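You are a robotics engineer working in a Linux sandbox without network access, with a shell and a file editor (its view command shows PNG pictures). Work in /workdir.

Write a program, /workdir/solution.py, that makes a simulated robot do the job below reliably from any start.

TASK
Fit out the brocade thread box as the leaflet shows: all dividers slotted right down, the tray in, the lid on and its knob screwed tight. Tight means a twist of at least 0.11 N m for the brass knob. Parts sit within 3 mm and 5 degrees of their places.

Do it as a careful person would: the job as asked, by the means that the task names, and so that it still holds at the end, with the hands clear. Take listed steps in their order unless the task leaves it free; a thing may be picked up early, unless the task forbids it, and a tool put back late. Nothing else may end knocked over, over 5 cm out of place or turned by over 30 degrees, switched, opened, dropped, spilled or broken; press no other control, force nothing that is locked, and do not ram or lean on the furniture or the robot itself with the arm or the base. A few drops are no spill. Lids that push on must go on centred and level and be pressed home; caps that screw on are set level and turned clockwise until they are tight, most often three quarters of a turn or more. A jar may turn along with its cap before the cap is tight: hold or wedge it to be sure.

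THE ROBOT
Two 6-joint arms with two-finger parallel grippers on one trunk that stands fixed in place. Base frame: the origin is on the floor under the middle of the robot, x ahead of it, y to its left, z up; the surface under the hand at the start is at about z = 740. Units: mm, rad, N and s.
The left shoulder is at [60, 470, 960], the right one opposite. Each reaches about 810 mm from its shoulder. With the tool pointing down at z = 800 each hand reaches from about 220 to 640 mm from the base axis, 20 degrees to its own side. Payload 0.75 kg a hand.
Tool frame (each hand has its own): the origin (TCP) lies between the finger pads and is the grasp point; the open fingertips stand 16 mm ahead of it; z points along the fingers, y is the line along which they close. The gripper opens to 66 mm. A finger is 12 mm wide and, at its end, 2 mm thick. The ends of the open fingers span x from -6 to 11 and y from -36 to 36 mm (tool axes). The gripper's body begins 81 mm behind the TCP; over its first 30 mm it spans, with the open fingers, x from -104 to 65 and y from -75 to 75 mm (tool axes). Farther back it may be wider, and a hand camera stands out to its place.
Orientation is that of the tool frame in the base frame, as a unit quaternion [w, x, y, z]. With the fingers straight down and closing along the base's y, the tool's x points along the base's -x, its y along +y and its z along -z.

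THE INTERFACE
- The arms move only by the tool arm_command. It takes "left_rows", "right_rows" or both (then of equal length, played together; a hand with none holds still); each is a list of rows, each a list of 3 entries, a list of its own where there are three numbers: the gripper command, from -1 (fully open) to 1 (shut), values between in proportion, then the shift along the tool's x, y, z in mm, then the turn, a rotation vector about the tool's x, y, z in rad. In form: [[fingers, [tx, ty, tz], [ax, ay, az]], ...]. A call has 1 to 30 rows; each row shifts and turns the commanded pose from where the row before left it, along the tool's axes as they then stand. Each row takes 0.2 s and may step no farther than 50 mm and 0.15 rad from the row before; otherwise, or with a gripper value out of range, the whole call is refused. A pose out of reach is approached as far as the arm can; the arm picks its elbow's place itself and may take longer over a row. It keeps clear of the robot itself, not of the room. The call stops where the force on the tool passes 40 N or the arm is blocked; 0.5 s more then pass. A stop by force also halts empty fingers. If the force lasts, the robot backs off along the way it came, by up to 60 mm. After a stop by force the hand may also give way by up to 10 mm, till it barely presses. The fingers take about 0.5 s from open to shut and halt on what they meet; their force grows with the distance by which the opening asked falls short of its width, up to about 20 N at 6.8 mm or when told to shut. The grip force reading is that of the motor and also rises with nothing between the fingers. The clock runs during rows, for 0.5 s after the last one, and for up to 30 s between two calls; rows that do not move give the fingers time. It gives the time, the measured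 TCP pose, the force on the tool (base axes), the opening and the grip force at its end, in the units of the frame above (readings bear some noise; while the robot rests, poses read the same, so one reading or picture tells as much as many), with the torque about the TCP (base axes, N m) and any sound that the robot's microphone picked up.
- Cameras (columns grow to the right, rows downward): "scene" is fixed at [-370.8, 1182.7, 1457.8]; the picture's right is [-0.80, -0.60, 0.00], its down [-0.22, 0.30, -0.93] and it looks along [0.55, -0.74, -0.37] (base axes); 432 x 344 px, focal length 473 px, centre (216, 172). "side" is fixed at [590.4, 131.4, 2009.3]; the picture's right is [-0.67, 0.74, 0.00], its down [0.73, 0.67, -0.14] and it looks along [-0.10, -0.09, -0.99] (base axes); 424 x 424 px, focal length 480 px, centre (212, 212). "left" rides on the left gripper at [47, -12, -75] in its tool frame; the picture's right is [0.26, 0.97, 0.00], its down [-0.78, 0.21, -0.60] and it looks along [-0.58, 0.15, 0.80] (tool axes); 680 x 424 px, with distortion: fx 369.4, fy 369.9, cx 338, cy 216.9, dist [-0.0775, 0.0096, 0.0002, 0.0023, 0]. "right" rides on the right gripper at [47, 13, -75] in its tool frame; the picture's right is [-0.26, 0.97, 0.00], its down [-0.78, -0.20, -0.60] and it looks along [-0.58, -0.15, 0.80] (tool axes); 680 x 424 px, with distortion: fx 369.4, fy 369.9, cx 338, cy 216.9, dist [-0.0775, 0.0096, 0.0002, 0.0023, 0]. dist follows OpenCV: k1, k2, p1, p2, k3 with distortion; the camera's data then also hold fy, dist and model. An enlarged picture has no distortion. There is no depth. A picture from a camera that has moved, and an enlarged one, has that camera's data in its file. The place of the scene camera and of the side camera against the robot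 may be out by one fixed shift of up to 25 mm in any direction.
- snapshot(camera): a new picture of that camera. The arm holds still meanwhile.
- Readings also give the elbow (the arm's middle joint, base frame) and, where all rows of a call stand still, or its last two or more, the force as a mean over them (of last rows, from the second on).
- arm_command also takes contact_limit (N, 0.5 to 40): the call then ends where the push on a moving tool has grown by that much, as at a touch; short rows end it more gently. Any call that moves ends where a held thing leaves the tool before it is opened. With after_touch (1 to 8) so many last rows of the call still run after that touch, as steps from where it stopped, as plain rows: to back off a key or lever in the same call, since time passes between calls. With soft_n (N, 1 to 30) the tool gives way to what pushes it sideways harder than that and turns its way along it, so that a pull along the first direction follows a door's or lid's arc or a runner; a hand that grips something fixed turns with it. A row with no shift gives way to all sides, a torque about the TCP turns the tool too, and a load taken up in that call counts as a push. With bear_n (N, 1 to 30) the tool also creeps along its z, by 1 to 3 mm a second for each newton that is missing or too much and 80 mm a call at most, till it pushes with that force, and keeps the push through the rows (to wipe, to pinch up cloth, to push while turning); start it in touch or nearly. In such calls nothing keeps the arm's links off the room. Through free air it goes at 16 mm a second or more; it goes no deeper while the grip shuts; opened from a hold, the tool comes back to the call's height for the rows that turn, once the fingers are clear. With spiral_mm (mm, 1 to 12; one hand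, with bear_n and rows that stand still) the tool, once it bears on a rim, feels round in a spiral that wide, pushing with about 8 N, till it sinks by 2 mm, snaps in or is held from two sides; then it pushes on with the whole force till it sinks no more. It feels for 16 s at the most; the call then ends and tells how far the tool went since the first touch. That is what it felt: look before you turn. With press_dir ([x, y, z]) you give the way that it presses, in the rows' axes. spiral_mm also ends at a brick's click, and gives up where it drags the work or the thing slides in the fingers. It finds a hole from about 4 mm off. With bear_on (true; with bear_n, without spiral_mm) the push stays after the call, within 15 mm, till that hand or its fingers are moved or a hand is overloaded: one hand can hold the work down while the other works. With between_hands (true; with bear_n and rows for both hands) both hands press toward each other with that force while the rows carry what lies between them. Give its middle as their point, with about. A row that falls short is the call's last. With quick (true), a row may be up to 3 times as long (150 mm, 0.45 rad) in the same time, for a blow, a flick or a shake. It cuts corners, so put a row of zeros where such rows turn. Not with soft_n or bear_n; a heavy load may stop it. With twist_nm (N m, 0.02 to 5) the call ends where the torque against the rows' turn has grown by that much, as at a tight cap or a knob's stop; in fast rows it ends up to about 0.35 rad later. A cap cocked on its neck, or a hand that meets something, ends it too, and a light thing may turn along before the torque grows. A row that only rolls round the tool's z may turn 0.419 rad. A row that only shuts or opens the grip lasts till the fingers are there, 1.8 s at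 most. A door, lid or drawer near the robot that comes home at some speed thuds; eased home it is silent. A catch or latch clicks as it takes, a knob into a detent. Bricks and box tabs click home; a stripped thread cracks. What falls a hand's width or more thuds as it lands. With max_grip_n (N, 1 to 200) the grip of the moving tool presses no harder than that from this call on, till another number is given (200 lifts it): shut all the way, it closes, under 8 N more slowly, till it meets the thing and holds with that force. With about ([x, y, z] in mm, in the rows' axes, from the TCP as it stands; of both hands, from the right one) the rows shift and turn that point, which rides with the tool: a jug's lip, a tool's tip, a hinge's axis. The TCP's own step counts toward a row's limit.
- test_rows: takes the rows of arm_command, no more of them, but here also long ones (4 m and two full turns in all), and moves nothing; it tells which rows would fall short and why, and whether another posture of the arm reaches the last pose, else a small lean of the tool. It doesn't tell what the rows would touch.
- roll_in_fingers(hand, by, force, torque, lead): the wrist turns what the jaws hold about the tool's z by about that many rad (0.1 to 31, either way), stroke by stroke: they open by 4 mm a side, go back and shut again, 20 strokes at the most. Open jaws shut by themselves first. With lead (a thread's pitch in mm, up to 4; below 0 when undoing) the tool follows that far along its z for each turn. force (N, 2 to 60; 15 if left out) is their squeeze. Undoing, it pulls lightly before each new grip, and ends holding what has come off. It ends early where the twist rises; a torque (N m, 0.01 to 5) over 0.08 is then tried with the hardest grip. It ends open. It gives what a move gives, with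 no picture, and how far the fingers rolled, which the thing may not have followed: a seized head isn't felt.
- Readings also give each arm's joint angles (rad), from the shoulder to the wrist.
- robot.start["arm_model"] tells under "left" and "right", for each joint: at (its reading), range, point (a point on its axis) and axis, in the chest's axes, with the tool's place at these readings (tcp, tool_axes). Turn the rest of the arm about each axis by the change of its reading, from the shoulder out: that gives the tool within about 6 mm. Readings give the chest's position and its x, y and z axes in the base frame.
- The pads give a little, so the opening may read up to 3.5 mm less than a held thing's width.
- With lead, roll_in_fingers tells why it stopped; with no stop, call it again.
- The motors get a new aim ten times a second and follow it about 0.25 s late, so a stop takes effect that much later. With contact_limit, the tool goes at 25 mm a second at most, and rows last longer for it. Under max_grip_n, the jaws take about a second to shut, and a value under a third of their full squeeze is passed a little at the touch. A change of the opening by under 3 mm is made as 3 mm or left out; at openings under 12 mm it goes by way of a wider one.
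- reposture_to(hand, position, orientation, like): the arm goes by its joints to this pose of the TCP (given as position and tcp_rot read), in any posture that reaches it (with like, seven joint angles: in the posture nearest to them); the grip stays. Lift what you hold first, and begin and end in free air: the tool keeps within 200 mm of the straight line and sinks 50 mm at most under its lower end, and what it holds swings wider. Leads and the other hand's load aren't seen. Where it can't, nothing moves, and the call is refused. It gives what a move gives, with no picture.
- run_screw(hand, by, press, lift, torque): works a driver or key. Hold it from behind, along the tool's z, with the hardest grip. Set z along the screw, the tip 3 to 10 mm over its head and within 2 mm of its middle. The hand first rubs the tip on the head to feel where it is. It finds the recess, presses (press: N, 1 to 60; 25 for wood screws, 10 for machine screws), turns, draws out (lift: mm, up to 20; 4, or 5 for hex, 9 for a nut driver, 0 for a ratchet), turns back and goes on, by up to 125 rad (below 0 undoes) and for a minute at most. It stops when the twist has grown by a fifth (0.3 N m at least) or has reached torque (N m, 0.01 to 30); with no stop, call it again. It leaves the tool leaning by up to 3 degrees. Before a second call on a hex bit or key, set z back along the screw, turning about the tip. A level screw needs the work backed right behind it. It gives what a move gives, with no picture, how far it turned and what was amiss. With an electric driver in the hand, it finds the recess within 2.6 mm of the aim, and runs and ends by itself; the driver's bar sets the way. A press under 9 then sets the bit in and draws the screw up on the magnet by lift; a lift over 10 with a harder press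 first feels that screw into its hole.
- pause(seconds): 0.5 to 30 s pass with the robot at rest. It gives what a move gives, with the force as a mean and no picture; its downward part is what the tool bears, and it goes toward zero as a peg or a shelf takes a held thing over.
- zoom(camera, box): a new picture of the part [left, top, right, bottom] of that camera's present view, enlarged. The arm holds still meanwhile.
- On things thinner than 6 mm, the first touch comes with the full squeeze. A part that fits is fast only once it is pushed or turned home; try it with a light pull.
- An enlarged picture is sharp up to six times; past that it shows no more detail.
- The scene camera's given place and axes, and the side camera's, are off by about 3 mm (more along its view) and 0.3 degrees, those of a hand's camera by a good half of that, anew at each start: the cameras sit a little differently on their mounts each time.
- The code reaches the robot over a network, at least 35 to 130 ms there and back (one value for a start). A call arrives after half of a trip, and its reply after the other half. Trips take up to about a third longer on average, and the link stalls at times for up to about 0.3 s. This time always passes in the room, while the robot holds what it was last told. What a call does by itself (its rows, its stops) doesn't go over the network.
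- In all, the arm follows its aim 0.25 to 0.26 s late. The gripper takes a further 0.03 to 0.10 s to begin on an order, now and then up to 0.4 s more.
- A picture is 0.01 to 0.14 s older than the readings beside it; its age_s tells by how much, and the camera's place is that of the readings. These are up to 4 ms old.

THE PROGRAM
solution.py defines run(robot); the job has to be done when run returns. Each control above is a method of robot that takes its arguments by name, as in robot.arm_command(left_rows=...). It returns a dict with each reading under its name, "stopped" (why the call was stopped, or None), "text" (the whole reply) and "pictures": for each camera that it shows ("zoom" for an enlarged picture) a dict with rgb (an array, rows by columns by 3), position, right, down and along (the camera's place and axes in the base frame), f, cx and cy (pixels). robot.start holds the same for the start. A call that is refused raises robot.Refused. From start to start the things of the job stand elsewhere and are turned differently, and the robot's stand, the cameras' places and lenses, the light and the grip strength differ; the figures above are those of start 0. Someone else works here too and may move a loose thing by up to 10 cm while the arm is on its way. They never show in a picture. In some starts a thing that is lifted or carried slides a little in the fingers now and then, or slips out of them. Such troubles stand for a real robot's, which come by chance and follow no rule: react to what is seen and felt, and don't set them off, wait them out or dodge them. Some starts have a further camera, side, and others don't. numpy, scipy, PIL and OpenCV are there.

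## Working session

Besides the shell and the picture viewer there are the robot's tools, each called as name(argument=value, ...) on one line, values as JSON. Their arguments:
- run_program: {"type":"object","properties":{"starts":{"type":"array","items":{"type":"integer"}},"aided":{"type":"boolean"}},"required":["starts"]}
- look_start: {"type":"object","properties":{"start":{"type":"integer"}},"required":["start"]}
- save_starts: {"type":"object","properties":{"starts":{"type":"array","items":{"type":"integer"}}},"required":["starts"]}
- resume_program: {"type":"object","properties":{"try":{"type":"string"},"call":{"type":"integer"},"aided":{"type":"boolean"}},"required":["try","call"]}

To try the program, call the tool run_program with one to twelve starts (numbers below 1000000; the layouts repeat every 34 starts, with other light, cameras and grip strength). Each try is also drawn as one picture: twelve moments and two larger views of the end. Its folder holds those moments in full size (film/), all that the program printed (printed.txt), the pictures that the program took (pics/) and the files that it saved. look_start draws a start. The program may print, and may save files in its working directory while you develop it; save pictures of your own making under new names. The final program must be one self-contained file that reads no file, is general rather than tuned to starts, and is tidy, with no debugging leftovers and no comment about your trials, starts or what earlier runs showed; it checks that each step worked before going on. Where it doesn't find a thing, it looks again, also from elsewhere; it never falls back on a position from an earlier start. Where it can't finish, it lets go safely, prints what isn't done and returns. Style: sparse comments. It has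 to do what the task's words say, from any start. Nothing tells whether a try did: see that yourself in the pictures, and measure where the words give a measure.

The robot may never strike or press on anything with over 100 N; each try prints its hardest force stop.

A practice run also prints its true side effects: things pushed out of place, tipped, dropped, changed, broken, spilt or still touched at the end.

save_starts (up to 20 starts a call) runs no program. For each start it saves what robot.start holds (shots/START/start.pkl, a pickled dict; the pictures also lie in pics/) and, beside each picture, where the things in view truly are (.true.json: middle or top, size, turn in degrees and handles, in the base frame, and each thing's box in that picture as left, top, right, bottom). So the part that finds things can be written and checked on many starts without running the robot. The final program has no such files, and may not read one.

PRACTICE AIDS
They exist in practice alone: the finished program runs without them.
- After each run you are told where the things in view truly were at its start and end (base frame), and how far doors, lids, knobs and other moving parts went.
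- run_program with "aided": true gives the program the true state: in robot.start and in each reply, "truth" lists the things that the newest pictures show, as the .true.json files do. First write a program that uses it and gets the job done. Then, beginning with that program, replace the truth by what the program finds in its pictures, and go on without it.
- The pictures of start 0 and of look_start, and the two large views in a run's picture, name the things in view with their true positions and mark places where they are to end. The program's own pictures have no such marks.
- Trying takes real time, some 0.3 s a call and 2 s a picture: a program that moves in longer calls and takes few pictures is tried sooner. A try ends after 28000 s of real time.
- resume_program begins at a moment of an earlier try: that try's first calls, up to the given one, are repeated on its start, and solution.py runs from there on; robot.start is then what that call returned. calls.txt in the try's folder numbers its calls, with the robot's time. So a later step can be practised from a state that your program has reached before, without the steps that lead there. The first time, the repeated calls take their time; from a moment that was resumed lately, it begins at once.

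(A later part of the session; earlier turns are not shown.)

```bash
cd /workdir && cat src/f_hands.py
```

```text
# ---------------------------------------------------------------- handling

IN_HAND = spread([2., 1., 2.], [1., 3., 1.])
STEADY = spread([.8, .5, .8], [.5, 1.5, .4])
SLID = spread([5., 1., 5.], [1., 8., 2.])
LEANING = carried(spread(0., [4., 0., 0.]), pose((0, 0, -RAIL[2] / 2)))
ROCKING = carried(spread([1., .5, .3], [5., .3, 2.]), pose((0, 0, -DIVIDERS['low'][1] / 2)))
# Where a hand looks from, against its grasp, before it takes a divider from the other.
PEEKS = np.array([about((0, 0, TIPS), (.45, 0, 0)) @ pose((80, 0, -180)), backed(pose(), 55)])
FINGERTIP = np.array([(-3, 0, TIPS), (9, 0, TIPS)])
BY_EDGES = ' by edges'
# For each part: the height of what is pinched, how deep the fingers take it, its width between them,
# the most that they may lean, and how far over its seat it has to pass.
HOLDS = {'long': (40., 30., CARD, 36, 88.), 'cross': (40., 30., CARD, 21, 88.), 'low': (22., 12., CARD, 27, 45.),
         'tray': (SPINE_TOP, 18., CARD, 36, 48.), 'lid': (LID[2] + STUD, 9., 6., 45, 22.),
         'knob': (KNOB[1], 12., KNOB[0], 36, 26.), 'lid by knob': (LID[2] + KNOB[1], 11., KNOB[0], 36, 22.),
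         'tipped knob': (18., 13., KNOB[0], 36, 26.), 'sideways knob': (18., 14., KNOB[0], 36, 26.),
         'upturned knob': (12., 9.5, KNOB[0], 36, 26.),
         **{kind + BY_EDGES: (height, height, height, 24, 0.) for kind, (_, height, _, _) in DIVIDERS.items()}}
# How far the hand can lean over flat ground, toward its camera and away from it.
LEANS = (45, -36)
# For each divider: the height in its base at which it enters its slots, and how askew it passes the box's rim.
ENTRIES = {'long': (LEDGE - .5, 14.), 'cross': (FLOOR + 19.5, 17.), 'low': (TRAY_FLOOR + 13.5, 0.)}
SEATS = {'long': [pose((0, y, FLOOR)) for y in LONG_AT], 'cross': [turned((x, 0, FLOOR), np.pi / 2) for x in CROSS_AT],
         'tray': [pose((0, 0, LEDGE))], 'low': [turned((x, 0, TRAY_FLOOR), np.pi / 2) for x in CROSS_AT],
         'lid': [pose((0, 0, BOX[2] - PLUG))], 'knob': [pose((0, 0, LID[2]))]}
# Twists in N m: the first is enough if the fingers then slip, the second is aimed at.
FIRM, TIGHT = .13, .2
# How far the hand aims below a knob that it turns, so that it keeps the lid down.
BEAR = 6.


def pinch(point, yaw, lean, middle=3.):
    """The tool's pose with the middle of its fingertips at that point; lean is in degrees."""
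    return pose(point, pointing(yaw, np.radians(lean))) @ pose((-middle, 0, -TIPS))


def turns_of(kind, seat):
    n = 8 if kind == 'knob' else 2
    return np.array([seat @ turned((0, 0, 0), 2 * np.pi * i / n) for i in range(n)])


def edge_grasps(kind):
    """Ways to take a lying divider by its edges, from either face, and what each costs."""
    length, height, _, _ = DIVIDERS[kind]
    ways = list(product((0, length / 2 - 11, 11 - length / 2), (1, -1), (0, np.pi), (0, 8, 16, 24)))
    grasps = [pose((x, 0, height / 2), rot([face * np.pi / 2, 0, 0])) @ pinch(-5 * UP, yaw, lean) for x, face, yaw, lean in ways]
    return np.array(grasps), np.array([abs(x) / 10 + lean / 4 for x, _, _, lean in ways])


def end_grasp(kind):
    """A pinch on a divider's end, along its length."""
    length, height, _, _ = DIVIDERS[kind]
    return pose((length / 2 - 20, 0, height / 2), rot([0, np.pi / 2, 0])) @ pinch((0, 0, 0), np.pi, 0)


@cache
def grasps_of(kind, upright=False):
    """Ways to pinch a part, in its own frame, and what each costs; upright keeps to those for standing the knob up."""
    if kind.endswith(BY_EDGES):
        return edge_grasps(kind.removesuffix(BY_EDGES))
    top, depth, _, most, _ = HOLDS[kind]
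    turns, step = (2, 3) if kind in DIVIDERS or kind == 'tray' else (2 if KNOB_RESTS.get(kind) else 24, 9)
    ways = product(np.arange(turns) * 2 * np.pi / turns, [0] if upright else range(0, most + 1, step))
    if upright and KNOB_RESTS.get(kind):
        ways = zip((np.pi, 0), LEANS)
    grasps, costs = [], []
    for yaw, lean in ways:
        a = np.radians(lean)
        point = rot([0, 0, yaw]) @ [depth / 2 * np.tan(a), 0, top - depth + 6 * abs(np.sin(a))]
        grasps.append(pinch(point, yaw, lean, 0. if kind in KNOB_RESTS else 3.))
        costs.append((lean - (0 if kind in KNOB_RESTS else 9)) ** 2 / 25)
    return np.array(grasps), np.array(costs)


def clashes(T, width, points, margin=5.):
    """Whether a hand at T, open that wide, would meet any of the points."""
    blocks = GRIPPER + [[[-margin, -margin - width / 2, -margin], [margin, margin + width / 2, 0]]]
    P = apply(inv(T), points)[:, None]
    return ((P > blocks[:, 0]) & (P < blocks[:, 1])).all(2).any()


class Hands(Cell):
    """Picking up, lining up and setting down."""

    def watch(self, eye, height=80., lower=0.):
        """Brings the idle hand's camera to where it sees the box and what is held over it."""
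        target = self.box.p + height * UP
        for azimuth, elevation in ((52, 42), (62, 42), (42, 42), (72, 45), (62, 34), (52, 52), (80, 36)):
            T = eye.viewpoint(target, -eye.side * np.radians(azimuth), np.radians(elevation - lower), 400)
            if eye.can(T):
                if np.linalg.norm(eye.T[:3, 3] - T[:3, 3]) > 25:
                    self.rise(eye)
                    eye.travel(T)
                    eye.glide(T)
                    self.watched = None
                return
        raise Trouble('there is no place to watch the box from')

    def approach(self, arm, T):
        """Goes to T, or as near it as the arm reaches, from high enough to pass over everything."""
        self.rise(arm)
        heights = (CLEAR - T[2, 3], 0) if T[2, 3] < CLEAR - 25 else (0,)
        arm.travel(*[arm.drawn_in(raised(T, z)) for z in heights])

    def leave(self, arm):
        arm.glide(arm.drawn_in(raised(arm.tool(arm.goal), 45), 0), 12, 0, 0)
        arm.width = OPEN
        self.rise(arm)

    def check(self, arm, part, mm, deg, least=.45):
        """Measures a part from where the hand is."""
        if part is self.knob:
            view = arm.look(apply(part.T, part.shape.corners * 1.7))
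            score, T = match_knob([view], part.T, part.hold, np.linspace(-15, 15, 7))
            log('knob check', view.n, part.hold, '%.2f' % score, show(T), showd(offset(part.T, T)))  #dev
            seen = score > .72
        elif part is self.lid and not part.resting:
            T = recognise(arm.look(part.corners()), self.pattern)
            seen = T is not None
        else:
            view = arm.look(part.corners())
            found = self.measure(view, part, self.looseness(part, mm, deg), (.8, .15))
            seen, T = found.good(least, 12), self.grounded(view, part, found.T) if part.resting else found.T
        if not seen:
            raise Lost(f'the {part.kind} is not where it was')
        part.put(T)

    def looseness(self, part, mm, deg):
        if not part.resting:
            return spread(mm, 2 * deg)
        return spread([mm, mm, .4], [.15, .15, deg]) + LEANING * (part.kind in DIVIDERS)

    def take(self, arm, part, grasp):
        _, depth, width, _, _ = HOLDS[part.hold]
        way = yaw_of(part.T @ grasp) + np.pi
        if part.kind in DIVIDERS:
            way += np.sign(wrap(arm.bearing(part.p) - way)) * np.radians(50)
        elif part.kind != 'tray':
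            way = arm.bearing(part.p)
        distance, steep = 330 if part.kind in ('tray', 'lid') else 270, np.radians(67 if part is self.knob else 55)
        slant = part.T @ inv(level(part.T)) if part in (self.tray, self.lid) else pose()
        views = [arm.drawn_in(M @ arm.viewpoint(part.p + 15 * UP, w, steep, distance))
                 for M, w in ((slant, way), (pose(), arm.bearing(part.p)))]
        self.approach(arm, next((T for T in views if arm.can(T)), views[-1]))
        self.check(arm, part, 4., 2.)
        back, up = 30 * (part is self.knob), slant[:3, 2]
        self.approach(arm, backed(pose((depth + 40 - back) * up) @ part.T @ grasp, back))
        self.check(arm, part, *((2., .7) if part.kind == 'lid' else (.7, .3)), least=.3)
        T, part.origin = part.T @ grasp, part.T
        by_edges = part.hold.endswith(BY_EDGES)
        if by_edges:
            ground = self.ground(part, part.middle[None])[0]
            part.put(raised(part.T, max(ground + CARD / 2 - part.middle[2], 0)))
            T = raised(T, max(ground - 1.5 - apply(T, FINGERTIP)[:, 2].min(), 0))
        arm.grip(width + 14)
        free = arm.settle(pose((depth + 5) * up) @ T) and arm.settle(T, 6, (1.5, 1.5, 1.5, 1, 1, 1), 4)
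        if not free and arm.T[2, 3] > T[2, 3] + 5:
            raise Lost(f'something is in the way over the {part.kind}')
        log('at grasp', showd(offset(T, arm.T)))  #dev
        if part.kind == 'tray':
            found = self.measure(arm.look(), part, (1., .5), (1., .3))
            if found.shown > 25 and found.score < .3:
                raise Lost('the tray has moved')
        arm.grip(0, gentle=by_edges)
        log('shut', arm.opening, arm.force)  #dev
        self.take_hold(arm, part)
        arm.glide(raised(T, 20), 4, rest=4)
        log('lift', arm.opening, showd(offset(raised(T, 20), arm.T)), arm.force)  #dev
        self.rise(arm)

    def take_hold(self, arm, part):
        """Notes that the shut fingers hold a part, which they have drawn to the middle between them."""
        top, depth, width, _, _ = HOLDS[part.hold]
        if not arm.holds(width):
            raise Lost(f'the fingers missed the {part.kind}')
        part.attach(arm)
        part.rel = pose((0, -apply(part.rel, (0, 0, top - depth / 2))[1], 0)) @ part.rel
        part.resting, arm.load = False, width

    def meet(self, card, grasp):
        """Holds a divider out to the other hand, which is to take it by that grasp; either end may count as its front."""
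        giver, taker = card.carrier, card.carrier.mate
        ways = product((300, 380, 460), (-60, 0, 60), (1060, 1130, 1200), (-.5, 0, .5), (.5, .8, 1.1), np.arange(12) * np.pi / 6)
        gives = np.array([pose(p, pointing(giver.bearing(p) + yaw, lean) @ rot([0, 0, roll])) for *p, yaw, lean, roll in ways])
        rels = turns_of(card.kind, card.rel)
        steps = rels @ grasp
        takes = gives[:, None] @ steps
        apart = np.linalg.norm(steps[:, :3, 3] - 120 * (steps[:, :3, 2] - UP), axis=1)
        costs = giver.unease(gives)[:, None] + taker.unease(takes) + 2 * (apart.max() - apart)
        for index in np.argsort(costs, axis=None)[:np.isfinite(costs).sum()]:
            i, g = np.unravel_index(index, costs.shape)
            if giver.can(gives[i], backed(gives[i], 120)) and taker.can(takes[i, g], *takes[i, g] @ PEEKS):
                log('meeting', costs[i, g], apart, g, gives[i][:3, 3], gives[i][:3, 2], takes[i, g][:3, 2], giver.joints(gives[i]), taker.joints(takes[i, g]))  #dev
                card.rel = rels[g]
                self.park(taker)
                giver.travel(gives[i])
                giver.settle(gives[i])
                return
        raise Trouble('the hands have no place to meet')

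    def hand_over(self, card, grasp):
        """Passes a divider to the other hand, which pinches its faces."""
        giver, taker = card.carrier, card.carrier.mate
        self.meet(card, grasp)
        taker.travel(card.T @ grasp @ PEEKS[0])
        for _ in range(3):
            for peek, own in zip(PEEKS, (spread(4., 2.), spread([.5, 1.5, .5], .7))):
                taker.glide(card.T @ grasp @ peek, 15)
                found = self.measure(taker.look(card.corners()), card, own, (.3, .1), 4)
                if found.good(.45, 20):
                    card.put(found.T)
            T = card.T @ grasp
            truly(self, card, 'offered')  #dev
            taker.grip(CARD + 22)
            taker.settle(backed(T, 40), 8)
            taker.settle(T, 6)
            taker.grip(0)
            log('passed', taker.opening, showd(offset(T, taker.T)), taker.force, giver.force)  #dev
            if taker.holds(CARD):
                giver.grip(giver.load + 16)
                card.hold = card.kind
                card.origin = raised(card.T, self.box.p[2] + BOX[2] - card.corners()[:, 2].min())
                self.take_hold(taker, card)
                truly(self, card, 'taken')  #dev
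                giver.glide(backed(giver.tool(giver.goal), 110), 12, 0, 0)
                giver.width = OPEN
                return self.park(giver)
            taker.grip(OPEN)
            taker.glide(backed(T, 55))
        raise Trouble(f'the {taker.name} hand could not take a divider over')

    def let_go(self, arm, part, base, seat):
        arm.grip(HOLDS[part.hold][2] + 11)
        part.last_grasp = arm, inv(part.rel)
        part.carrier, part.rel = base, seat

    def sight(self, eye, base, part=None, own=IN_HAND):
        """Measures the box, the base in it and a part, all in one picture."""
        view = eye.look(np.vstack([self.box.corners(), (part or base).corners()]))
        for spreads in ((2.5, 1.5), (7., 4.)):
            found = self.measure(view, self.box, spreads, (.3, .08) if self.watched is eye else (1., .3))
            if found.good(.55, 40):
                self.box.put(found.T)
                self.watched = eye
                break
        if base is self.tray:
            found = self.measure(view, base, (.7, .3), (.1, .03))
            if found.good(.5, 60):
                base.put(found.T)
        if part is None:
            return True
        if part.carrier in self.arms:
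            pads = pose((0, 0, -10)) @ part.rel
            found = self.measure(view, part, carried(own, pads), (.3, .1))
            if not found.good(.6, 25):
                slid = self.measure(view, part, carried(SLID, pads), (.3, .1), 4)
                found = slid if slid.score > found.score + .1 else found
        else:
            found = self.measure(view, part, own, (.3, .1))
        seen = found.good(.36 if part is self.tray else .45, 25)
        if seen:
            part.put(found.T)
        return seen

    def bring(self, part, T, pace=5., within=(1., 1., 2., .6, .6, .4), tries=2):
        """Settles the hand so that the part in it is at T."""
        return part.carrier.settle(T @ inv(part.rel), pace, within, tries, T)

    def slot_in(self, arm, card, base, seat):
        """Lines a divider up at the mouths of its slots and lets it slide down them."""
        entry, skew = ENTRIES[card.kind]
        skew *= np.sign(wrap(arm.bearing(base.p) - yaw_of(base.T @ seat @ inv(card.rel)) - np.pi))
        rim = self.box.p[2] + BOX[2] - base.p[2]

        def at(z, yaw=0., aside=0.):
            return base.T @ raised(seat, z - seat[2, 3]) @ turned((0, aside, 0), np.radians(yaw))

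        def tell(s):  #dev
            log(s, showd(offset(base.T @ seat, card.T)), arm.force, arm.opening)  #dev
        self.approach(arm, at(rim + 50, skew) @ inv(card.rel))
        self.bring(card, at(rim + 12, skew), 10, (2, 2, 3, 1, 1, 1))
        self.sight(arm.mate, base, card)
        tell('hover')  #dev
        if skew:
            self.bring(card, at(rim + 4, skew), tries=1)
            self.bring(card, at(LEDGE + 6, skew))
            self.bring(card, at(LEDGE + 6), 8, tries=1)
            self.sight(arm.mate, base, card, STEADY)
            tell('square seen')  #dev
        for aside in (0, 0, 2, -2, 3.5, -3.5):
            self.bring(card, at(entry + 4, 0, aside), within=(1, .8, 2, 1, 1, .4))
            self.bring(card, at(entry, 0, aside), within=(1, .7, 1.8, 1, 1, .4), tries=6)
            tell('in')  #dev
            hold = inv(card.rel)
            if self.drop(arm, card, base, seat, aside):
                if card.kind == 'low':
                    self.straighten(arm, card, hold)
                return self.leave(arm)
            card.put(at(entry + 1, 0, aside))
            self.take_hold(arm, card)
            self.sight(arm.mate, base, card, SLID)
            tell('held again')  #dev
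        self.let_go(arm, card, base, inv(base.T) @ card.T)
        self.leave(arm)

    def drop(self, arm, card, base, seat, aside):
        """Lets a divider go and feels whether it has gone down; if not, the fingers end shut on it."""
        hold = inv(card.rel)
        # With the fingertips 5 mm over where the card's top belongs, they shut on nothing once it is down.
        depth = HOLDS[card.kind][0] - apply(hold, FINGERTIP)[:, 2].min()
        over = base.T @ seat @ pose((0, aside, depth + 5))
        self.let_go(arm, card, base, seat)
        for again in range(3):
            if again:
                arm.glide(raised(arm.tool(arm.goal), -4), 2, rest=4)
                arm.grip(CARD + 11)
            if again or card.kind != 'long':
                arm.settle(over @ hold, 5, (2, .7, 1.8, 1, 1, .4), 4, over)
            arm.grip(0)
            log('feel', arm.opening, showd(offset(over, arm.T @ inv(hold))))  #dev
            if arm.opening < 1:
                return True
        return False

    def straighten(self, arm, card, hold):
        """Pinches a low divider beside the tray's spine, as it can lean in its slot."""
        T = card.T @ pose((22 * np.sign(hold[0, 0]), 0, 0)) @ hold
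        arm.grip(CARD + 11)
        arm.glide(raised(T, HOLDS['low'][1] + 5), 6, rest=0)
        arm.settle(raised(T, 1), 4, (2.5, .6, 2, 1, 1, 1), 4, card.T)
        arm.grip(0)
        log('straighten', arm.opening, showd(offset(card.T, arm.T @ inv(T) @ card.T)), arm.force)  #dev
        arm.grip(CARD + 11)

    def lower_in(self, arm, tray, box, seat):
        """Sets the tray into the box: one corner first, then level along each of the two walls there."""
        half, dip = TRAY[:2] / 2, 9.
        signs = np.sign(apply(inv(box.T), arm.shoulder)[:2])
        corner = seat[:3, :3].T @ np.r_[signs * half, 0]
        tilt = np.array([-signs[1] / half[1], signs[0] / half[0], 0]) * (dip + 6) / 2

        def at(z, gaps, shares):
            place = np.r_[signs * (BOX[:2] / 2 - WALL - gaps), z]
            return box.T @ pose(place, rot(tilt * np.r_[shares, 0]) @ seat[:3, :3]) @ pose(-corner)

        def tell(s):  #dev
            log(s, showd(offset(box.T @ seat, tray.T)), arm.force, arm.opening)  #dev
        self.hover(arm, tray, at(BOX[2] + 40, 1, (0, 0)))
        tell('hover')  #dev
        push = 2.
        for _ in range(5):
            self.bring(tray, at(BOX[2] + 6, 5, (1, 1)), 8)
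            self.sight(arm.mate, box, tray, STEADY)
            self.bring(tray, at(BOX[2] - dip, 5, (1, 1)), 4, (1.2, 1.2, 1.5, .6, .6, .3), 5)
            tell('dipped')  #dev
            for gaps, shares in (((5, -1), (1, 1)), ((5, -push - .5), (0, 1)), ((-1, -push), (0, 1)), ((-3, -push), (0, 0))):
                self.bring(tray, at(BOX[2] - dip, np.array(gaps), shares), 1.5, (1.5, 1.5, 2, 1, 1, 1))
            self.sight(arm.mate, box, tray)
            tell('level seen')  #dev
            # A long side that has stayed as high as the rim rides on it.
            near, far = apply(inv(box.T) @ tray.T, np.outer([1, -1], corner * [0, 1, 0]))[:, 2]
            log('sides', push, round(near, 1), round(far, 1))  #dev
            if max(near, far) < BOX[2] - 3.5:
                break
            push += 1.2 if far > near else -1.6
            self.bring(tray, at(BOX[2] + 8, 1, (0, 0)), 4, tries=1)
        self.bring(tray, box.T @ raised(seat, 4), 4, tries=1)
        tell('down')  #dev
        self.let_go(arm, tray, box, seat)
        self.leave(arm)

    def hover(self, arm, part, T):
        """Shows a part to the other hand's camera, high over the box."""
        self.approach(arm, T @ inv(part.rel))
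        arm.settle(arm.tool(arm.goal), tries=1)
        self.sight(arm.mate, self.box, part)

    def put_lid(self, arm, lid, box, seat):
        """Rests the lid on the rim with one corner dipped in, and rubs it toward that corner and back till it drops."""
        inward = np.r_[np.sign(apply(inv(box.T), arm.shoulder)[:2]), 0]
        tilt = rot(np.r_[-inward[1] / TRAY[1], inward[0] / TRAY[0], 0] * 9)
        # The dark lid shows its edges only well clear of the dark box.
        self.hover(arm, lid, box.T @ raised(seat, 105))
        self.bring(lid, box.T @ pose(-4 * inward + (BOX[2] + 14) * UP, tilt @ seat[:3, :3]), 8, (1.2, 1.2, 2, .8, .8, .4), 4)
        arm.rub(3.)
        log('down', showd(offset(box.T @ seat, lid.T)), arm.force, arm.opening)  #dev
        for share in (3.5, -3, 0):
            arm.rub(3., (apply(box.T, share * inward) - lid.p) * [1, 1, 0], 12)
            log('rub', showd(offset(box.T @ seat, lid.T)), arm.force, arm.opening)  #dev
        self.let_go(arm, lid, box, seat)
        self.leave(arm)

    def over_lid(self, arm, p):
        """The upright pose, at the wrist's present angle, in which the hand holds a knob that stands at p."""
        return pinch(p + NECK * UP, yaw_of(arm.tool(arm.goal)) + np.pi, 0, 0.)

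    def true_up(self, arm, knob, lid):
        """Stands the knob on the lid and pinches it crosswise, which leaves it upright and in the middle of the hand."""
        spot = apply(lid.T, LID[2] * UP) + 36 * unit((arm.shoulder - lid.p) * [1, 1, 0])
        arm.wind(0.)
        T = self.over_lid(arm, spot)
        arm.settle(raised(T, 24), 10, (2, 2, 3, 1, 1, 2), 2)
        arm.settle(raised(T, 7), 6, (1, 1, 1.5, .5, .5, 2))
        arm.glide(raised(T, -4), 1.5)
        tell(self, arm, 'stood')  #dev
        for angle in (0., np.pi / 2):
            self.let_go(arm, knob, lid, inv(lid.T) @ turned(np.r_[knob.p[:2], spot[2]], 0))
            arm.wind(angle)
            arm.settle(self.over_lid(arm, knob.p), 3, (.7, .7, 1, .5, .5, 2), 4)
            arm.grip(0)
            log('pinch', arm.opening, showd(offset(self.over_lid(arm, knob.p), arm.T)))  #dev
            self.take_hold(arm, knob)
        arm.glide(raised(arm.T, 25), 5, 0, 0)

    def find_stud(self, arm, lid, deg=1.):
        """Measures the lid with the hand's own camera, at four angles of the wrist."""
        arm.settle(arm.drawn_in(self.over_lid(arm, lid.p + 90 * UP), 0), 10, (2, 2, 3, 1, 1, 2), 2)
        views = []
        for angle in (2.4, .8, -.8, -2.4):
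            arm.wind(angle)
            views.append(arm.look())
        found = self.measure(views[0], lid, (2.5, deg), (1., .2), 4, more=views[1:])
        if found.good(.35, 40):
            self.box.put(turned(np.r_[found.T[:2, 3], lid.p[2]], yaw_of(found.T)) @ inv(lid.rel))

    def tug(self, arm, knob, lid, lift):
        """Lifts the knob a little and tells from the lid's pattern what share of that way the lid has stayed behind."""
        before = arm.look()
        z0 = arm.T[2, 3]  #dev
        arm.glide(raised(arm.T, lift), 1.5)
        after = arm.look()
        a, b = (view.smooth.mean(2).astype(np.uint8) for view in (before, after))
        mask = 1 - cv2.dilate(before.hidden, np.ones((25, 25), np.uint8))
        cv2.circle(mask, np.int32(after.project(apply(knob.T, 12 * UP))).tolist(), 90, 0, -1)
        spots = cv2.goodFeaturesToTrack(a, 200, .05, 8, mask=mask)
        if spots is None:
            return 1.
        spots = spots[:, 0]
        P = before.on_plane(spots, lid.p[2] + LID[2])
        flow, due = cv2.calcOpticalFlowPyrLK(a, b, spots, None)[0] - spots, after.project(P) - spots
        on_lid = (np.abs(apply(inv(lid.T), P)[:, :2]) < LID[:2] / 2 - 5).all(1)
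        shares = ((flow * due).sum(1) / (due * due).sum(1))[on_lid]
        log('tug', len(shares), 'lift %.1f' % (arm.T[2, 3] - z0), np.percentile(shares, [10, 50, 90]), arm.force)  #dev
        return np.median(shares) if len(shares) else 1.

    def start_thread(self, arm, knob, lid):
        """Lowers the knob over the stud and turns it, till a light pull shows that the thread has caught."""
        for attempt in range(14):
            if attempt % 2 == 0:
                self.true_up(arm, knob, lid)
                self.find_stud(arm, lid)
            aside = rot([0, 0, 2.4 * attempt]) @ [1.2 * (attempt > 2), 0, LID[2]]
            T = self.over_lid(arm, apply(lid.T, aside))
            T = pose(apply(T, (0, 0, TIPS + NECK)) - apply(T, knob.rel[:3, 3])) @ T
            arm.settle(raised(T, STUD + 12), 6, (.7, .7, 1.5, .5, .5, 2))
            arm.settle(raised(T, STUD + 4), 2, (.4, .4, 1.5, .5, .5, 2), 6)
            tell(self, arm, 'over')  #dev
            arm.glide(raised(T, 3), 1.5, rest=4)
            tell(self, arm, 'down')  #dev
            T = about(apply(T, knob.rel[:3, 3]), -1.6 * UP) @ T
            arm.glide(raised(T, 3), 14, rest=4)
            tell(self, arm, 'turned')  #dev
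            behind = self.tug(arm, knob, lid, 6)
            if behind > .25:
                behind = self.tug(arm, knob, lid, 4)
            if behind < .5:
                arm.glide(raised(T, 5), 1.5)
                return
            arm.glide(raised(T, STUD + 12), 4, rest=2)
        raise Lost('the knob does not start on its stud')

    def screw_on(self, arm, knob, lid, seat):
        """Sets the knob on its stud, unless it was left there, runs it down in strokes and tightens it."""
        if knob.carrier is arm:
            self.start_thread(arm, knob, lid)
        else:
            self.find_stud(arm, lid)
            knob.put(lid.T @ seat)
        tell(self, arm, 'caught'); leans(self, 'caught')  #dev
        p = np.r_[knob.p[:2], lid.p[2] + LID[2] + 1]
        self.let_go(arm, knob, lid, seat)
        for _ in range(16):
            self.rewind(arm, p)
            self.clasp(arm)
            snug = arm.roll(2 * WRIST, .2, 1., twist_nm=.06)
            log('stroke', bool(snug), arm.opening, arm.twist, arm.force, np.round(arm.T[:3, 3] - p, 1))  #dev
            self.unclasp(arm, 1. if snug else BEAR + 1)
            if snug and self.tighten(arm, p):
                # The box may have turned along with the knob.
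                self.find_stud(arm, lid, 5.)
                return self.leave(arm)
        raise Lost('the knob does not get tight')

    def rewind(self, arm, p):
        """Turns the open hand back about the knob at p."""
        arm.wind(-WRIST)
        arm.settle(self.over_lid(arm, p), 5, (1, 1, 1.5, .5, .5, 2), 5)

    def clasp(self, arm):
        """Grips the knob and bears down on it; softly at first, since a jolt tips the low dividers."""
        arm.grip(0, gentle=True)
        arm.grip(0)
        if not arm.holds(KNOB[0]):
            raise Lost('the knob has come off its stud')
        arm.roll(0., sink=BEAR)

    def unclasp(self, arm, ease):
        arm.width = KNOB[0] + 11
        arm.roll(0., sink=-ease)

    def tighten(self, arm, p):
        """Turns a snug knob in small steps; true if the twist has risen far enough over that of the empty hand."""
        self.rewind(arm, p)
        idle = []
        for _ in range(3):
            arm.roll(.1)
            idle.append(arm.twist)
        self.clasp(arm)
        twists, tight = [], False
        while len(twists) < 24 and not tight:
            arm.roll(.05, sink=.2)
            twists.append(arm.twist - max(np.median(idle), .02))
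            tight = sum(t > TIGHT for t in twists) > 1 or sum(t > FIRM for t in twists) > 5
        log('tighten', idle, np.round(twists, 2))  #dev
        self.unclasp(arm, BEAR + .2 * len(twists))
        return tight

    def set_down(self, arm, part, T):
        """Stands a part on the board at T."""
        self.approach(arm, raised(T, 40) @ inv(part.rel))
        self.bring(part, raised(T, 8), 8, (2, 2, 2, 1, 1, 2))
        arm.rub(2.)
        self.let_go(arm, part, self.rack, inv(self.rack.T) @ turned(np.r_[part.p[:2], T[2, 3]], yaw_of(part.T)))
        part.resting = True
        self.leave(arm)

    def push(self, arm, point, T, force, shift=(0, 0, 0)):
        """Bears down on a point with the shut fingertips and slides it by that shift; T turns the hand."""
        T = pose(point - apply(T, (3, 0, TIPS))) @ T
        self.approach(arm, raised(T, 50))
        arm.grip(0)
        arm.settle(raised(T, 5), 6)
        arm.rub(force)
        arm.rub(force, shift, 12)
        log('pushed', showd(offset(T, arm.T)), arm.force)  #dev
        self.leave(arm)

    def drag(self, arm, thing, grasp, width, path):
        """Pinches a wall or a rail of that width and slides the thing through the poses of the path."""
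        T = thing.T @ grasp
        self.approach(arm, raised(T, 45))
        arm.grip(width + 17)
        if not (arm.settle(raised(T, 24)) and arm.settle(T, 6, (1.5, 1.5, 1.5, 1, 1, 1))):
            raise Trouble(f'something is in the way over the {thing.kind}')
        arm.grip(0)
        log('pinched', thing.kind, arm.opening, showd(offset(T, arm.T)), arm.force)  #dev
        if arm.opening > 1:
            hold = inv(arm.T) @ thing.T
            for U in path:
                arm.glide(raised(U @ inv(hold), -1), 6, rest=4 if U is path[-1] else 0)
            T = arm.T @ hold
            log('dragged', show(T), 'aim', show(path[-1]), arm.opening, arm.force)  #dev
            thing.put(turned(np.r_[T[:2, 3], thing.p[2]], yaw_of(T)))
        arm.grip(width + 17)
        self.leave(arm)
```

```bash
cd /workdir && cat src/g_job.py
```

```text
# ---------------------------------------------------------------- the job

# The near end of the rack's outer rail, by which the board is drawn, and the radius at which its friction acts.
STUB, DRAG_RADIUS = np.array([RAILS_AT[0], -156., 3.]), 235.
# The room that the hands need between the box and other things.
ROOM = {'long': 22., 'cross': 22., 'low': 22., 'tray': 12., 'lid': 12., 'knob': 38., 'rack': 10.}


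class Job(Hands):
    """Brings the work within reach and fits the parts."""

    def __init__(self, robot):
        super().__init__(robot)
        self.parts, self.drawn = [], []

    def base_of(self, part):
        return {'low': self.tray, 'knob': self.lid}.get(part.kind, self.box)

    def seats_in_box(self, part):
        """The poses that a part may have in the finished box."""
        base, seat = self.base_of(part), SEATS[part.kind][self.of_kind(part.kind).index(part)]
        return turns_of(part.kind, seat if base is self.box else SEATS[base.kind][0] @ seat)

    def efforts(self, kind, starts, ends, upright=False):
        """What it costs to take a part from a start to one of the ends, by [start,] arm, end and grasp."""
        grasps, costs = grasps_of(kind, upright)
        return np.stack([costs + arm.strain(starts[..., None, None, :, :] @ grasps, 30)
                         + arm.strain(ends[..., None, :, :] @ grasps, HOLDS[kind][4]) for arm in self.arms], -3)

    def at_stud(self, part):
        return np.linalg.norm((part.p - self.lid.p)[:2]) < 9

    def barred(self, part, upright=False):
        """For each grasp, infinite if the hand would meet another thing on its way there, else zero."""
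        _, depth, width, _, _ = HOLDS[part.hold]
        points = np.vstack([apply(t.T, t.shape.points) for t in self.things if t is not part and t.carrier is not part
                            and not (part.hold in DIVIDERS and t.kind in (*DIVIDERS, 'rack') and not t.done)])
        if not self.at_stud(part):
            points = np.vstack([points, apply(self.lid.T, (LID[2] + STUD) * UP)])
        points = points[np.linalg.norm(points - part.p, axis=1) < 260]
        return np.array([np.inf if clashes(T, width + 14, points) or clashes(raised(T, depth + 40), OPEN, points) else 0
                         for T in part.T @ grasps_of(part.hold, upright)[0]])

    def choose(self, part, ends, upright=False):
        """The best arm, grasp and end for taking a part to one of the ends, or None."""
        costs = self.efforts(part.hold, part.T, ends, upright) + self.barred(part, upright)
        grasps = grasps_of(part.hold, upright)[0]
        for index in np.argsort(costs, axis=None)[:np.isfinite(costs).sum()]:
            a, end, g = np.unravel_index(index, costs.shape)
            arm, T, U = self.arms[a], part.T @ grasps[g], ends[end] @ grasps[g]
            if arm.can(T, U, *[arm.drawn_in(raised(V, 130)) for V in (T, U)]):
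                log('=====', part.kind, arm.name, 'cost %.1f' % costs[a, end, g], 'lean %.0f' % (180 - tilt_of(grasps[g])))  #dev
                return arm, grasps[g], end
        return None

    def board_path(self, shift):
        """The poses that the rack goes through when its stub is drawn by that shift."""
        path, n = [self.rack.T], int(np.linalg.norm(shift) / 40) + 1
        for _ in range(n):
            stub = apply(path[-1], STUB)
            r = stub - apply(path[-1], np.r_[BOARD.mean(0), STUB[2]])
            turn = np.cross(r, shift / n) / (DRAG_RADIUS ** 2 + r @ r)
            path.append(pose(shift / n) @ about(stub, turn) @ path[-1])
        return path

    def pick_cost(self, M):
        """How ill the parts would lie for the arms after a displacement M."""
        total = 0
        for part in self.parts:
            grasps, costs = grasps_of(part.hold)
            total += min((costs + arm.strain(M @ part.T @ grasps, 30)).min() for arm in self.arms)
        return total

    def draw_board(self):
        """Draws the board nearer if the parts on it are too far out."""
        home, shifts = self.rack.T, grid((-160, -40), (-15, 101), 20)
        paths = [(np.linalg.norm(shift) / 4 + 25, self.board_path(shift)) for shift in shifts]
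        paths.sort(key=lambda o: o[0] + self.pick_cost(o[1][-1] @ inv(home)))
        options = []
        for cost, path in [(0, [home])] + paths:
            self.rack.put(path[-1])
            if np.isfinite(self.pick_cost(np.eye(4))):
                options.append((cost + self.box_places()[0][0], path))
            if sum(np.isfinite(o[0]) for o in options) > 4:
                break
        self.rack.put(home)
        cost, path = min(options, key=lambda o: o[0], default=(0, [home]))
        log('draw', cost, [round(o[0]) for o in options if np.isfinite(o[0])], show(path[-1] @ inv(path[0])), apply(path[-1], STUB) - apply(path[0], STUB))  #dev
        if len(path) > 1:
            self.drawn = path
            self.move_board(path[1:])
            on_board = self.box.rel
            self.locate(self.box)
            self.rack.put(self.box.T @ inv(on_board))
            self.box.rel = on_board

    def move_board(self, path):
        grasp = pinch(STUB, np.pi / 2, 0)
        arm = self.nearer(self.rack.p)
        self.park(arm.mate)
        view = self.survey(arm, apply(self.rack.T, (0, -80, 0)), 0, 330)
        found = self.measure(view, self.rack, (3., 1.), (1., .3))
        if found.good(.45, 40):
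            grasp = inv(self.rack.T) @ self.grounded(view, self.rack, found.T) @ grasp
        self.drag(arm, self.rack, grasp, RAIL[0], path)

    def locate(self, thing):
        """Measures a standing thing that has been moved."""
        view = self.survey(self.nearer(thing.p), thing.p, 0, 400)
        found = self.measure(view, thing, (8., 4.), tries=4)
        if found.good(*SEARCH[thing.kind][3:5]):
            thing.put(self.grounded(view, thing, found.T))
        else:
            self.find(thing, [view])

    def fitting_costs(self, places):
        """What it costs to fit all parts with the box at each of these places."""
        total = np.zeros(len(places))
        for part in self.parts:
            open_ = np.isfinite(total)
            ends, upright = places[open_, None] @ self.seats_in_box(part), part is self.knob
            costs = self.efforts(part.kind, part.T, ends, upright).min((1, 2, 3))
            if part is self.knob:
                grasps = grasps_of('knob', True)[0]
                costs = np.min([costs] + [arm.strain(ends[:, :1] @ grasps, 30).min(1) + 30 for arm in self.arms], 0)
            total[open_] += costs
        return total

    def box_places(self):
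        """The places that the box can be slid to, with their costs, best first; None stands for where it is."""
        box = self.box
        options = [(self.fitting_costs(box.T[None])[0], None)]
        shifts = grid((-260, -200), (30, 200), 12)
        shifts = shifts[self.inside(box.p + shifts) > 45]
        for turn in np.radians([-24, -12, 0, 12, 24]):
            free, knob_free = np.ones((2, len(shifts)), bool)
            for share in (.25, .5, .75, 1):
                ghost = Thing('box', box.T @ turned((0, 0, 0), turn * share))
                for thing in self.things:
                    if thing is not box:
                        mask = knob_free if thing is self.knob else free
                        mask &= gap(ghost, thing, share * shifts) > (ROOM[thing.kind] if share == 1 else 6)
            places = shifted(ghost.T, shifts[free])
            costs = self.fitting_costs(places) + 20 + 20 * ~knob_free[free] + np.linalg.norm(shifts[free], axis=1) / 25
            options += zip(costs + abs(turn) * 12 + np.maximum(70 - self.inside(places[:, :3, 3]), 0) / 4, places)
        return sorted(options, key=lambda o: o[0])

    def wall_hold(self, to):
        """The best arm and grasp on a wall for sliding the box to that pose, or None."""
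        way, options = unit(offset(self.box.T, to)[:3]), []
        for yaw, side, shift, lean in product(np.arange(4) * np.pi / 2, (1, -1), (0, -20, -40), (10, 22, 34)):
            along, out = rot([0, 0, yaw]).T[:2]
            point = side * out * (BOX - WALL) / 2 + shift * along + (BOX[2] - 18) * UP
            grasp = pinch(point, yaw, lean)
            for arm in self.arms:
                cost = arm.strain(np.array([self.box.T, to]) @ grasp, 26).sum() + abs(np.cross(point, way)[2]) + lean / 2
                options += [(cost, arm, grasp)] if np.isfinite(cost) else []
        options.sort(key=lambda o: o[0])
        return next(((arm, grasp) for _, arm, grasp in options if arm.can(self.box.T @ grasp, to @ grasp)), None)

    def slide_box(self):
        """Slides the box to where both arms reach it; false if it is there already."""
        for cost, to in self.box_places():
            log('box place', cost, None if to is None else show(to))  #dev
            if not np.isfinite(cost):
                raise Trouble('there is no place for the box from which all parts are within reach')
            if to is None:
                return False
            if self.wall_hold(to):
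                break
        knob, ghosts = self.knob, [Thing('box', between(self.box.T, to, s)) for s in np.linspace(0, 1, 7)]
        for hops in range(4):
            clear = min(gap(ghost, knob) for ghost in ghosts) > 5 and gap(ghosts[-1], knob) > ROOM['knob'] - 8
            handy = np.isfinite(self.efforts('knob', knob.T, to @ self.seats_in_box(knob), True)).any()
            if clear and (handy or hops > 1):
                arm, grasp = self.wall_hold(to)
                self.park(arm.mate)
                self.drag(arm, self.box, grasp, WALL, [to])
                self.locate(self.box)
                return True
            self.retry(knob, lambda: self.set_aside(knob, ghosts))
        raise Trouble('the knob stays in the way of the box')

    def set_aside(self, part, boxes):
        """Moves a part to a spot clear of the boxes from which it can be fitted to the last, or toward such a spot."""
        spots = grid((200, -600), (820, 560), 15, self.floor)
        spots = spots[self.inside(spots) > (27 if part is self.knob else 45)]
        others = [t for t in self.things if t is not part and not t.done] + [self.rest]
        seats, upright = boxes[-1].T @ self.seats_in_box(part), part is self.knob
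        fittings = seats[:, None] @ grasps_of(part.kind, upright)[0]
        fitters = [arm for arm in self.arms if np.isfinite(arm.strain(fittings, 30)).any()]
        options, barred, (grasps, leans) = [], self.barred(part), grasps_of(part.hold)
        for turn in np.arange(8) * np.pi / 4:
            ghost = Thing(part.kind, turned((0, 0, 0), turn))
            room = np.min([gap(ghost, t, spots) - (25 if t is self.box else 0) for t in others], 0)
            free, places, room = spots[room > 12], shifted(ghost.T, spots[room > 12]), room[room > 12]
            later = self.efforts(part.kind, places, seats, upright).min((1, 2, 3))
            margin = np.min([gap(ghost, box, free) for box in boxes] + [gap(ghost, boxes[-1], free) - 25], 0)
            later[margin < 15] = np.inf
            later += np.maximum(40 - margin, 0) / 2
            for arm in fitters:
                leeway = gap(ghost, self.box, free + 90 * unit((arm.shoulder - free) * [1, 1, 0]))
                relay = 60 + (leans + arm.strain(places[:, None] @ grasps, 30)).min(1)
                later = np.where(leeway > 45, np.minimum(later, relay), later)
            costs = (self.efforts(part.hold, part.T, places) + barred).min((0, 2)) + later
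            options += zip(costs + np.maximum(40 - room, 0) / 2, places)
        for cost, T in sorted(options, key=lambda o: o[0])[:40]:
            way = np.isfinite(cost) and self.choose(part, T[None])
            if way:
                log('aside', cost, show(T))  #dev
                self.park(way[0].mate)
                self.take(way[0], part, way[1])
                self.set_down(way[0], part, T)
                return True
        raise Trouble(f'the {part.kind} is out of reach')

    def retry(self, part, attempt):
        """Repeats an attempt till it works, and looks for the part again whenever it was lost."""
        lost = False
        for _ in range(12 if part is self.knob else 7):
            try:
                if lost and self.recover(part) or attempt():
                    return
                lost = False
            except Lost as trouble:
                log('LOST', trouble)  #dev
                print(f'Looking for the {part.kind} again: {trouble}.')
                lost = True
        raise Trouble(f'the {part.kind} could not be fitted')

    def recover(self, part):
        """Finds a lost part; true if it turns out to be fitted."""
        if part.carrier is not self.rack:
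            part.attach(self.rack)
        for arm in self.arms:
            if arm.T[2, 3] < CLEAR - 20:
                arm.grip(HOLDS[part.hold][2] + 14)
                self.leave(arm)
            arm.width = OPEN
        if part.kind in DIVIDERS:
            part.hold = part.kind
            self.find_fallen(part)
        elif part is self.knob:
            self.find_knob()
        else:
            (self.find_lid if part is self.lid else self.find_tray)()
            part.done = self.fell_home(part)
        return part.done

    def fell_home(self, part):
        """Whether the tray or the lid has dropped into its seat."""
        seat = min(turns_of(part.kind, SEATS[part.kind][0]), key=lambda s: abs(wrap(yaw_of(self.box.T @ s) - yaw_of(part.T))))
        if np.abs(apply(self.box.T @ seat, part.shape.corners) - part.corners()).max() > 9:
            return False
        part.attach(self.box)
        part.resting = False
        if part is self.lid:
            return self.lid_seated()
        self.park(self.right)
        self.watch(self.left)
        return self.seated(self.right, part, seat)

    def take_lying(self, arm, card, grasp):
        """Lifts a lying divider by its edges and takes it back from the other hand by that grasp.

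        If the fingers have no room beside it, it is only pushed clear, and the result is false."""
        card.hold, lying = card.kind + BY_EDGES, card.T
        grasps, costs = grasps_of(card.hold)
        costs = costs + arm.strain(lying @ grasps, 30) + np.where((lying @ grasps)[:, 2, 2] < -.75, 0, np.inf)
        for shift in sorted(grid((-28, -28), (29, 29), 7), key=np.linalg.norm):
            card.put(pose(shift) @ lying)
            free = costs + self.barred(card)
            if np.isfinite(free).any():
                break
        else:
            raise Trouble(f'a fallen {card.kind} divider cannot be reached')
        card.put(lying)
        log('lying', shift, free.min(), grasps[free.argmin()][:3, 3])  #dev
        self.park(arm.mate)
        if shift.any():
            self.push(arm, card.middle + CARD / 2 * UP, lying @ grasps[costs.argmin()], 3., shift + 4 * unit(shift))
            self.recover(card)
            return False
        self.take(arm, card, grasps[free.argmin()])
        self.hand_over(card, end_grasp(card.kind))
        self.hand_over(card, grasp)
        return True

    def right_knob(self, knob):
        """Turns a toppled knob to its next resting state and sets it on the lid, or only moves it to where that can be done."""
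        tilt = KNOB_RESTS[knob.hold]
        spots = [apply(self.lid.T, (x, y, LID[2])) for x, y in product((-62, -40, 0, 40, 62), (-36, 0, 36)) if x or y]
        places = np.array([turned(p, yaw) for p, yaw in product(spots, np.arange(12) * np.pi / 6)])
        turn = toppled(max(tilt - LEANS[0] + LEANS[1], 0)) @ inv(toppled(tilt))
        ends, then = places @ turn, 'sideways knob' if tilt > 90 else 'knob'
        way = self.choose(knob, ends, True)
        if way is None:
            costs = self.efforts(knob.hold, places, places[:, None] @ turn, True).min((1, 2, 3))
            ends, then = places[costs < costs.min() + 10], knob.hold
            way = self.choose(knob, ends)
        if way is None:
            return self.set_aside(knob, [self.box])
        arm, grasp, i = way
        self.park(arm.mate)
        self.take(arm, knob, grasp)
        change = toppled(tilt) @ inv(toppled(KNOB_RESTS[then]))
        knob.hold, knob.rel = then, knob.rel @ change
        self.set_down(arm, knob, ends[i] @ change)

    def fit_knob(self, knob):
        if KNOB_RESTS[knob.hold]:
            self.right_knob(knob)
            if not self.knob_near(knob.p):
                raise Lost('the knob has rolled away')
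            return False
        lid, seats = self.lid, turns_of('knob', SEATS['knob'][0])
        way = self.choose(knob, lid.T @ seats, True)
        if way is None:
            return not self.set_aside(knob, [self.box])
        arm, grasp, i = way
        self.park(arm.mate)
        if not self.at_stud(knob):
            self.take(arm, knob, grasp)
        self.approach(arm, lid.T @ raised(seats[i], 45) @ grasp)
        self.screw_on(arm, knob, lid, seats[i])
        knob.done = True
        return True

    def fit_part(self, part):
        if part is self.knob:
            return self.fit_knob(part)
        base = self.base_of(part)
        taken = [t.p for t in self.of_kind(part.kind) if t.done and t is not part]
        free = [s for s in SEATS[part.kind] if all(np.linalg.norm(apply(base.T, s[:3, 3]) - p) > 15 for p in taken)]
        # The seats farthest from the watching hand come first, so that no divider hides the next.
        watcher = self.nearer(part.p).mate.shoulder
        seats = turns_of(part.kind, max(free, key=lambda s: np.linalg.norm(apply(base.T, s[:3, 3]) - watcher)))
        lying = part.kind in DIVIDERS and part.T[2, 2] < .85
        way = self.choose(Thing(part.kind, level(part.T)) if lying else part, base.T @ seats)
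        if way is None:
            if part is not self.tray:
                raise Trouble(f'the {part.kind} is out of reach')
            return not self.set_aside(part, [self.box])
        arm, grasp, i = way
        if lying and not self.take_lying(arm, part, grasp):
            return False
        self.watch(arm.mate)
        if not lying:
            self.take(arm, part, grasp)
        place = {'tray': self.lower_in, 'lid': self.put_lid}.get(part.kind, self.slot_in)
        try:
            place(arm, part, base, seats[i])
        except Slipped:
            if np.linalg.norm((part.p - apply(base.T, seats[i][:3, 3]))[:2]) > 15:
                raise
            self.let_go(arm, part, base, seats[i])
            self.leave(arm)
        if part is self.lid:
            return self.lid_seated()
        part.done = self.seated(arm, part, seats[i]) or part.kind in DIVIDERS and self.press_home(arm, part, seats[i], grasp)
        return part.done

    def press_home(self, arm, card, seat, grasp):
        """Presses on the middle of a divider that has stuck in its slots; true once it is right down."""
        for force in (3., 6., 9.):
            if card.rel[2, 3] > ENTRIES[card.kind][0] - 1 or card.rel[2, 2] < .95:
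                break
            T = card.carrier.T @ raised(seat, card.rel[2, 3] - seat[2, 3])
            self.push(arm, apply(T, DIVIDERS[card.kind][1] * UP), T @ grasp, force)
            if self.seated(arm, card, seat):
                return True
        return False

    def seated(self, arm, part, seat):
        """Looks whether a divider or the tray is right down: with the other hand's camera and, in doubt, with its own."""
        near, wide = spread([1, 1, 3], [1, 1, 2]), spread([3, 3, 12], [7, 7, 3])
        for eye, own in ((arm.mate, near), (arm, near), (arm, wide)):
            if eye is arm:
                self.survey(arm, self.box.p, 0, 330)
            part.rel = seat
            seen = self.sight(eye, part.carrier, part, own)
            miss = apply(inv(seat) @ part.rel, part.shape.corners) - part.shape.corners
            log('SEATED?', part.kind, seen, miss.min(0), miss.max(0))  #dev
            if seen and (miss < 3.5).all() and (miss > [-3.5, -3.5, -6]).all():
                part.rel = seat
                return True
            if seen and eye is arm:
                return False
        raise Lost(f'the {part.kind} is not in its seat')

    def lean_of(self, eye, card):
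        """How many degrees a low divider leans in its slot."""
        seat = card.rel
        self.sight(eye, self.tray, card, ROCKING)
        lean, card.rel = abs(np.degrees(offset(seat, card.rel)[3])), seat
        log('LEAN OF', np.round(card.p), round(lean, 1))  #dev
        return lean

    def plumb(self, cards):
        """Straightens the low dividers that were tipped while their neighbours went in."""
        eye = cards[-1].last_grasp[0].mate
        for _ in range(5):
            self.park(eye.mate)
            self.watch(eye)
            leans = [self.lean_of(eye, card) for card in cards]
            if max(leans) < 2.5:
                return
            card = cards[np.argmax(leans)]
            arm, hold = card.last_grasp
            eye, over = arm.mate, raised(card.T @ hold, 35)
            self.watch(eye)
            self.approach(arm, over)
            arm.settle(over, 10, (2, 2, 3, 1, 1, 1), 2)
            self.straighten(arm, card, hold)
            self.leave(arm)
        print('A low divider may still lean in its slot.')

    def lid_seated(self):
        """Looks from both sides whether all corners of the lid are down."""
        box, lid = self.box, self.lid
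        if lid.carrier is not box:
            return False
        seat = min(turns_of('lid', SEATS['lid'][0]), key=lambda s: abs(wrap(yaw_of(s) - yaw_of(lid.rel))))
        seen, places = [], []
        for eye in sorted(self.arms, key=lambda arm: arm is not self.watched):
            self.park(eye.mate)
            self.watch(eye, 50, 18)
            lid.rel = seat
            if self.sight(eye, box, lid, spread([1, 1, 3], [1.5, 1.5, .5])):
                seen.append(lid.rel)
            places.append(level(box.T, BOX[2]))
        box.put(between(*places, .5))
        if not seen:
            raise Lost('the lid is not on the box')
        heights = [(apply(T, lid.shape.corners) - apply(seat, lid.shape.corners))[:, 2].max() for T in seen]
        log('LID?', np.round(heights, 1), show(places[0]), show(places[1]))  #dev
        lid.done = np.mean(heights) < 4.3
        lid.rel = seat if lid.done else between(seen[0], seen[-1], .5)
        return lid.done

    def work(self):
        self.look_around()
        self.parts = [t for kind in SEATS for t in self.of_kind(kind)]
        checkpoint(self, 'looked')  #dev
        self.arrange()
        self.fit_all()

    def arrange(self):
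        self.draw_board()
        for _ in range(3):
            if not self.slide_box():
                break
        if np.linalg.norm(self.box.p - self.places[0][:3, 3]) > 60:
            self.calibrate()

    def fit_all(self):
        for part in self.parts:
            if not part.done:
                checkpoint(self, part.kind)  #dev
                if part is self.lid:
                    self.plumb(self.of_kind('low'))
                self.retry(part, lambda: self.fit_part(part))
        self.lid.hold, self.lid.done = 'lid by knob', False
        self.retry(self.lid, lambda: self.lid_seated() or self.fit_part(self.lid))
        checkpoint(self, 'end')  #dev

    def free_hand(self, arm):
        for part in self.things:
            if part.carrier is arm and arm.load:
                self.set_down(arm, part, part.origin)
        if arm.T[2, 3] < CLEAR - 20:
            arm.grip(min(arm.opening + 11, OPEN))
            self.leave(arm)

    def tidy_up(self):
        """Lets go of everything, pushes the board back and takes the hands away."""
        steps = [(self.free_hand, arm) for arm in self.arms]
        if self.drawn:
            steps.append((self.move_board, self.drawn[-2::-1]))
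        for step, argument in steps + [(self.park, arm) for arm in self.arms]:
            try:
                step(argument)
            except Exception as trouble:
                log('TIDY', trouble)  #dev
                print('While tidying up:', trouble)


def run(robot):
    job = Job(robot)
    try:
        job.work()
    except Exception as trouble:
        log(_tb.format_exc())  #dev
        print('Stopped:', trouble)
    job.tidy_up()
    leans(job, 'tidied')  #dev
    left = [part.kind for part in job.parts if not part.done] if job.parts else list(SEATS)
    print('Not fitted: ' + ', '.join(left) if left else 'All parts are fitted and the knob is tight.')
```

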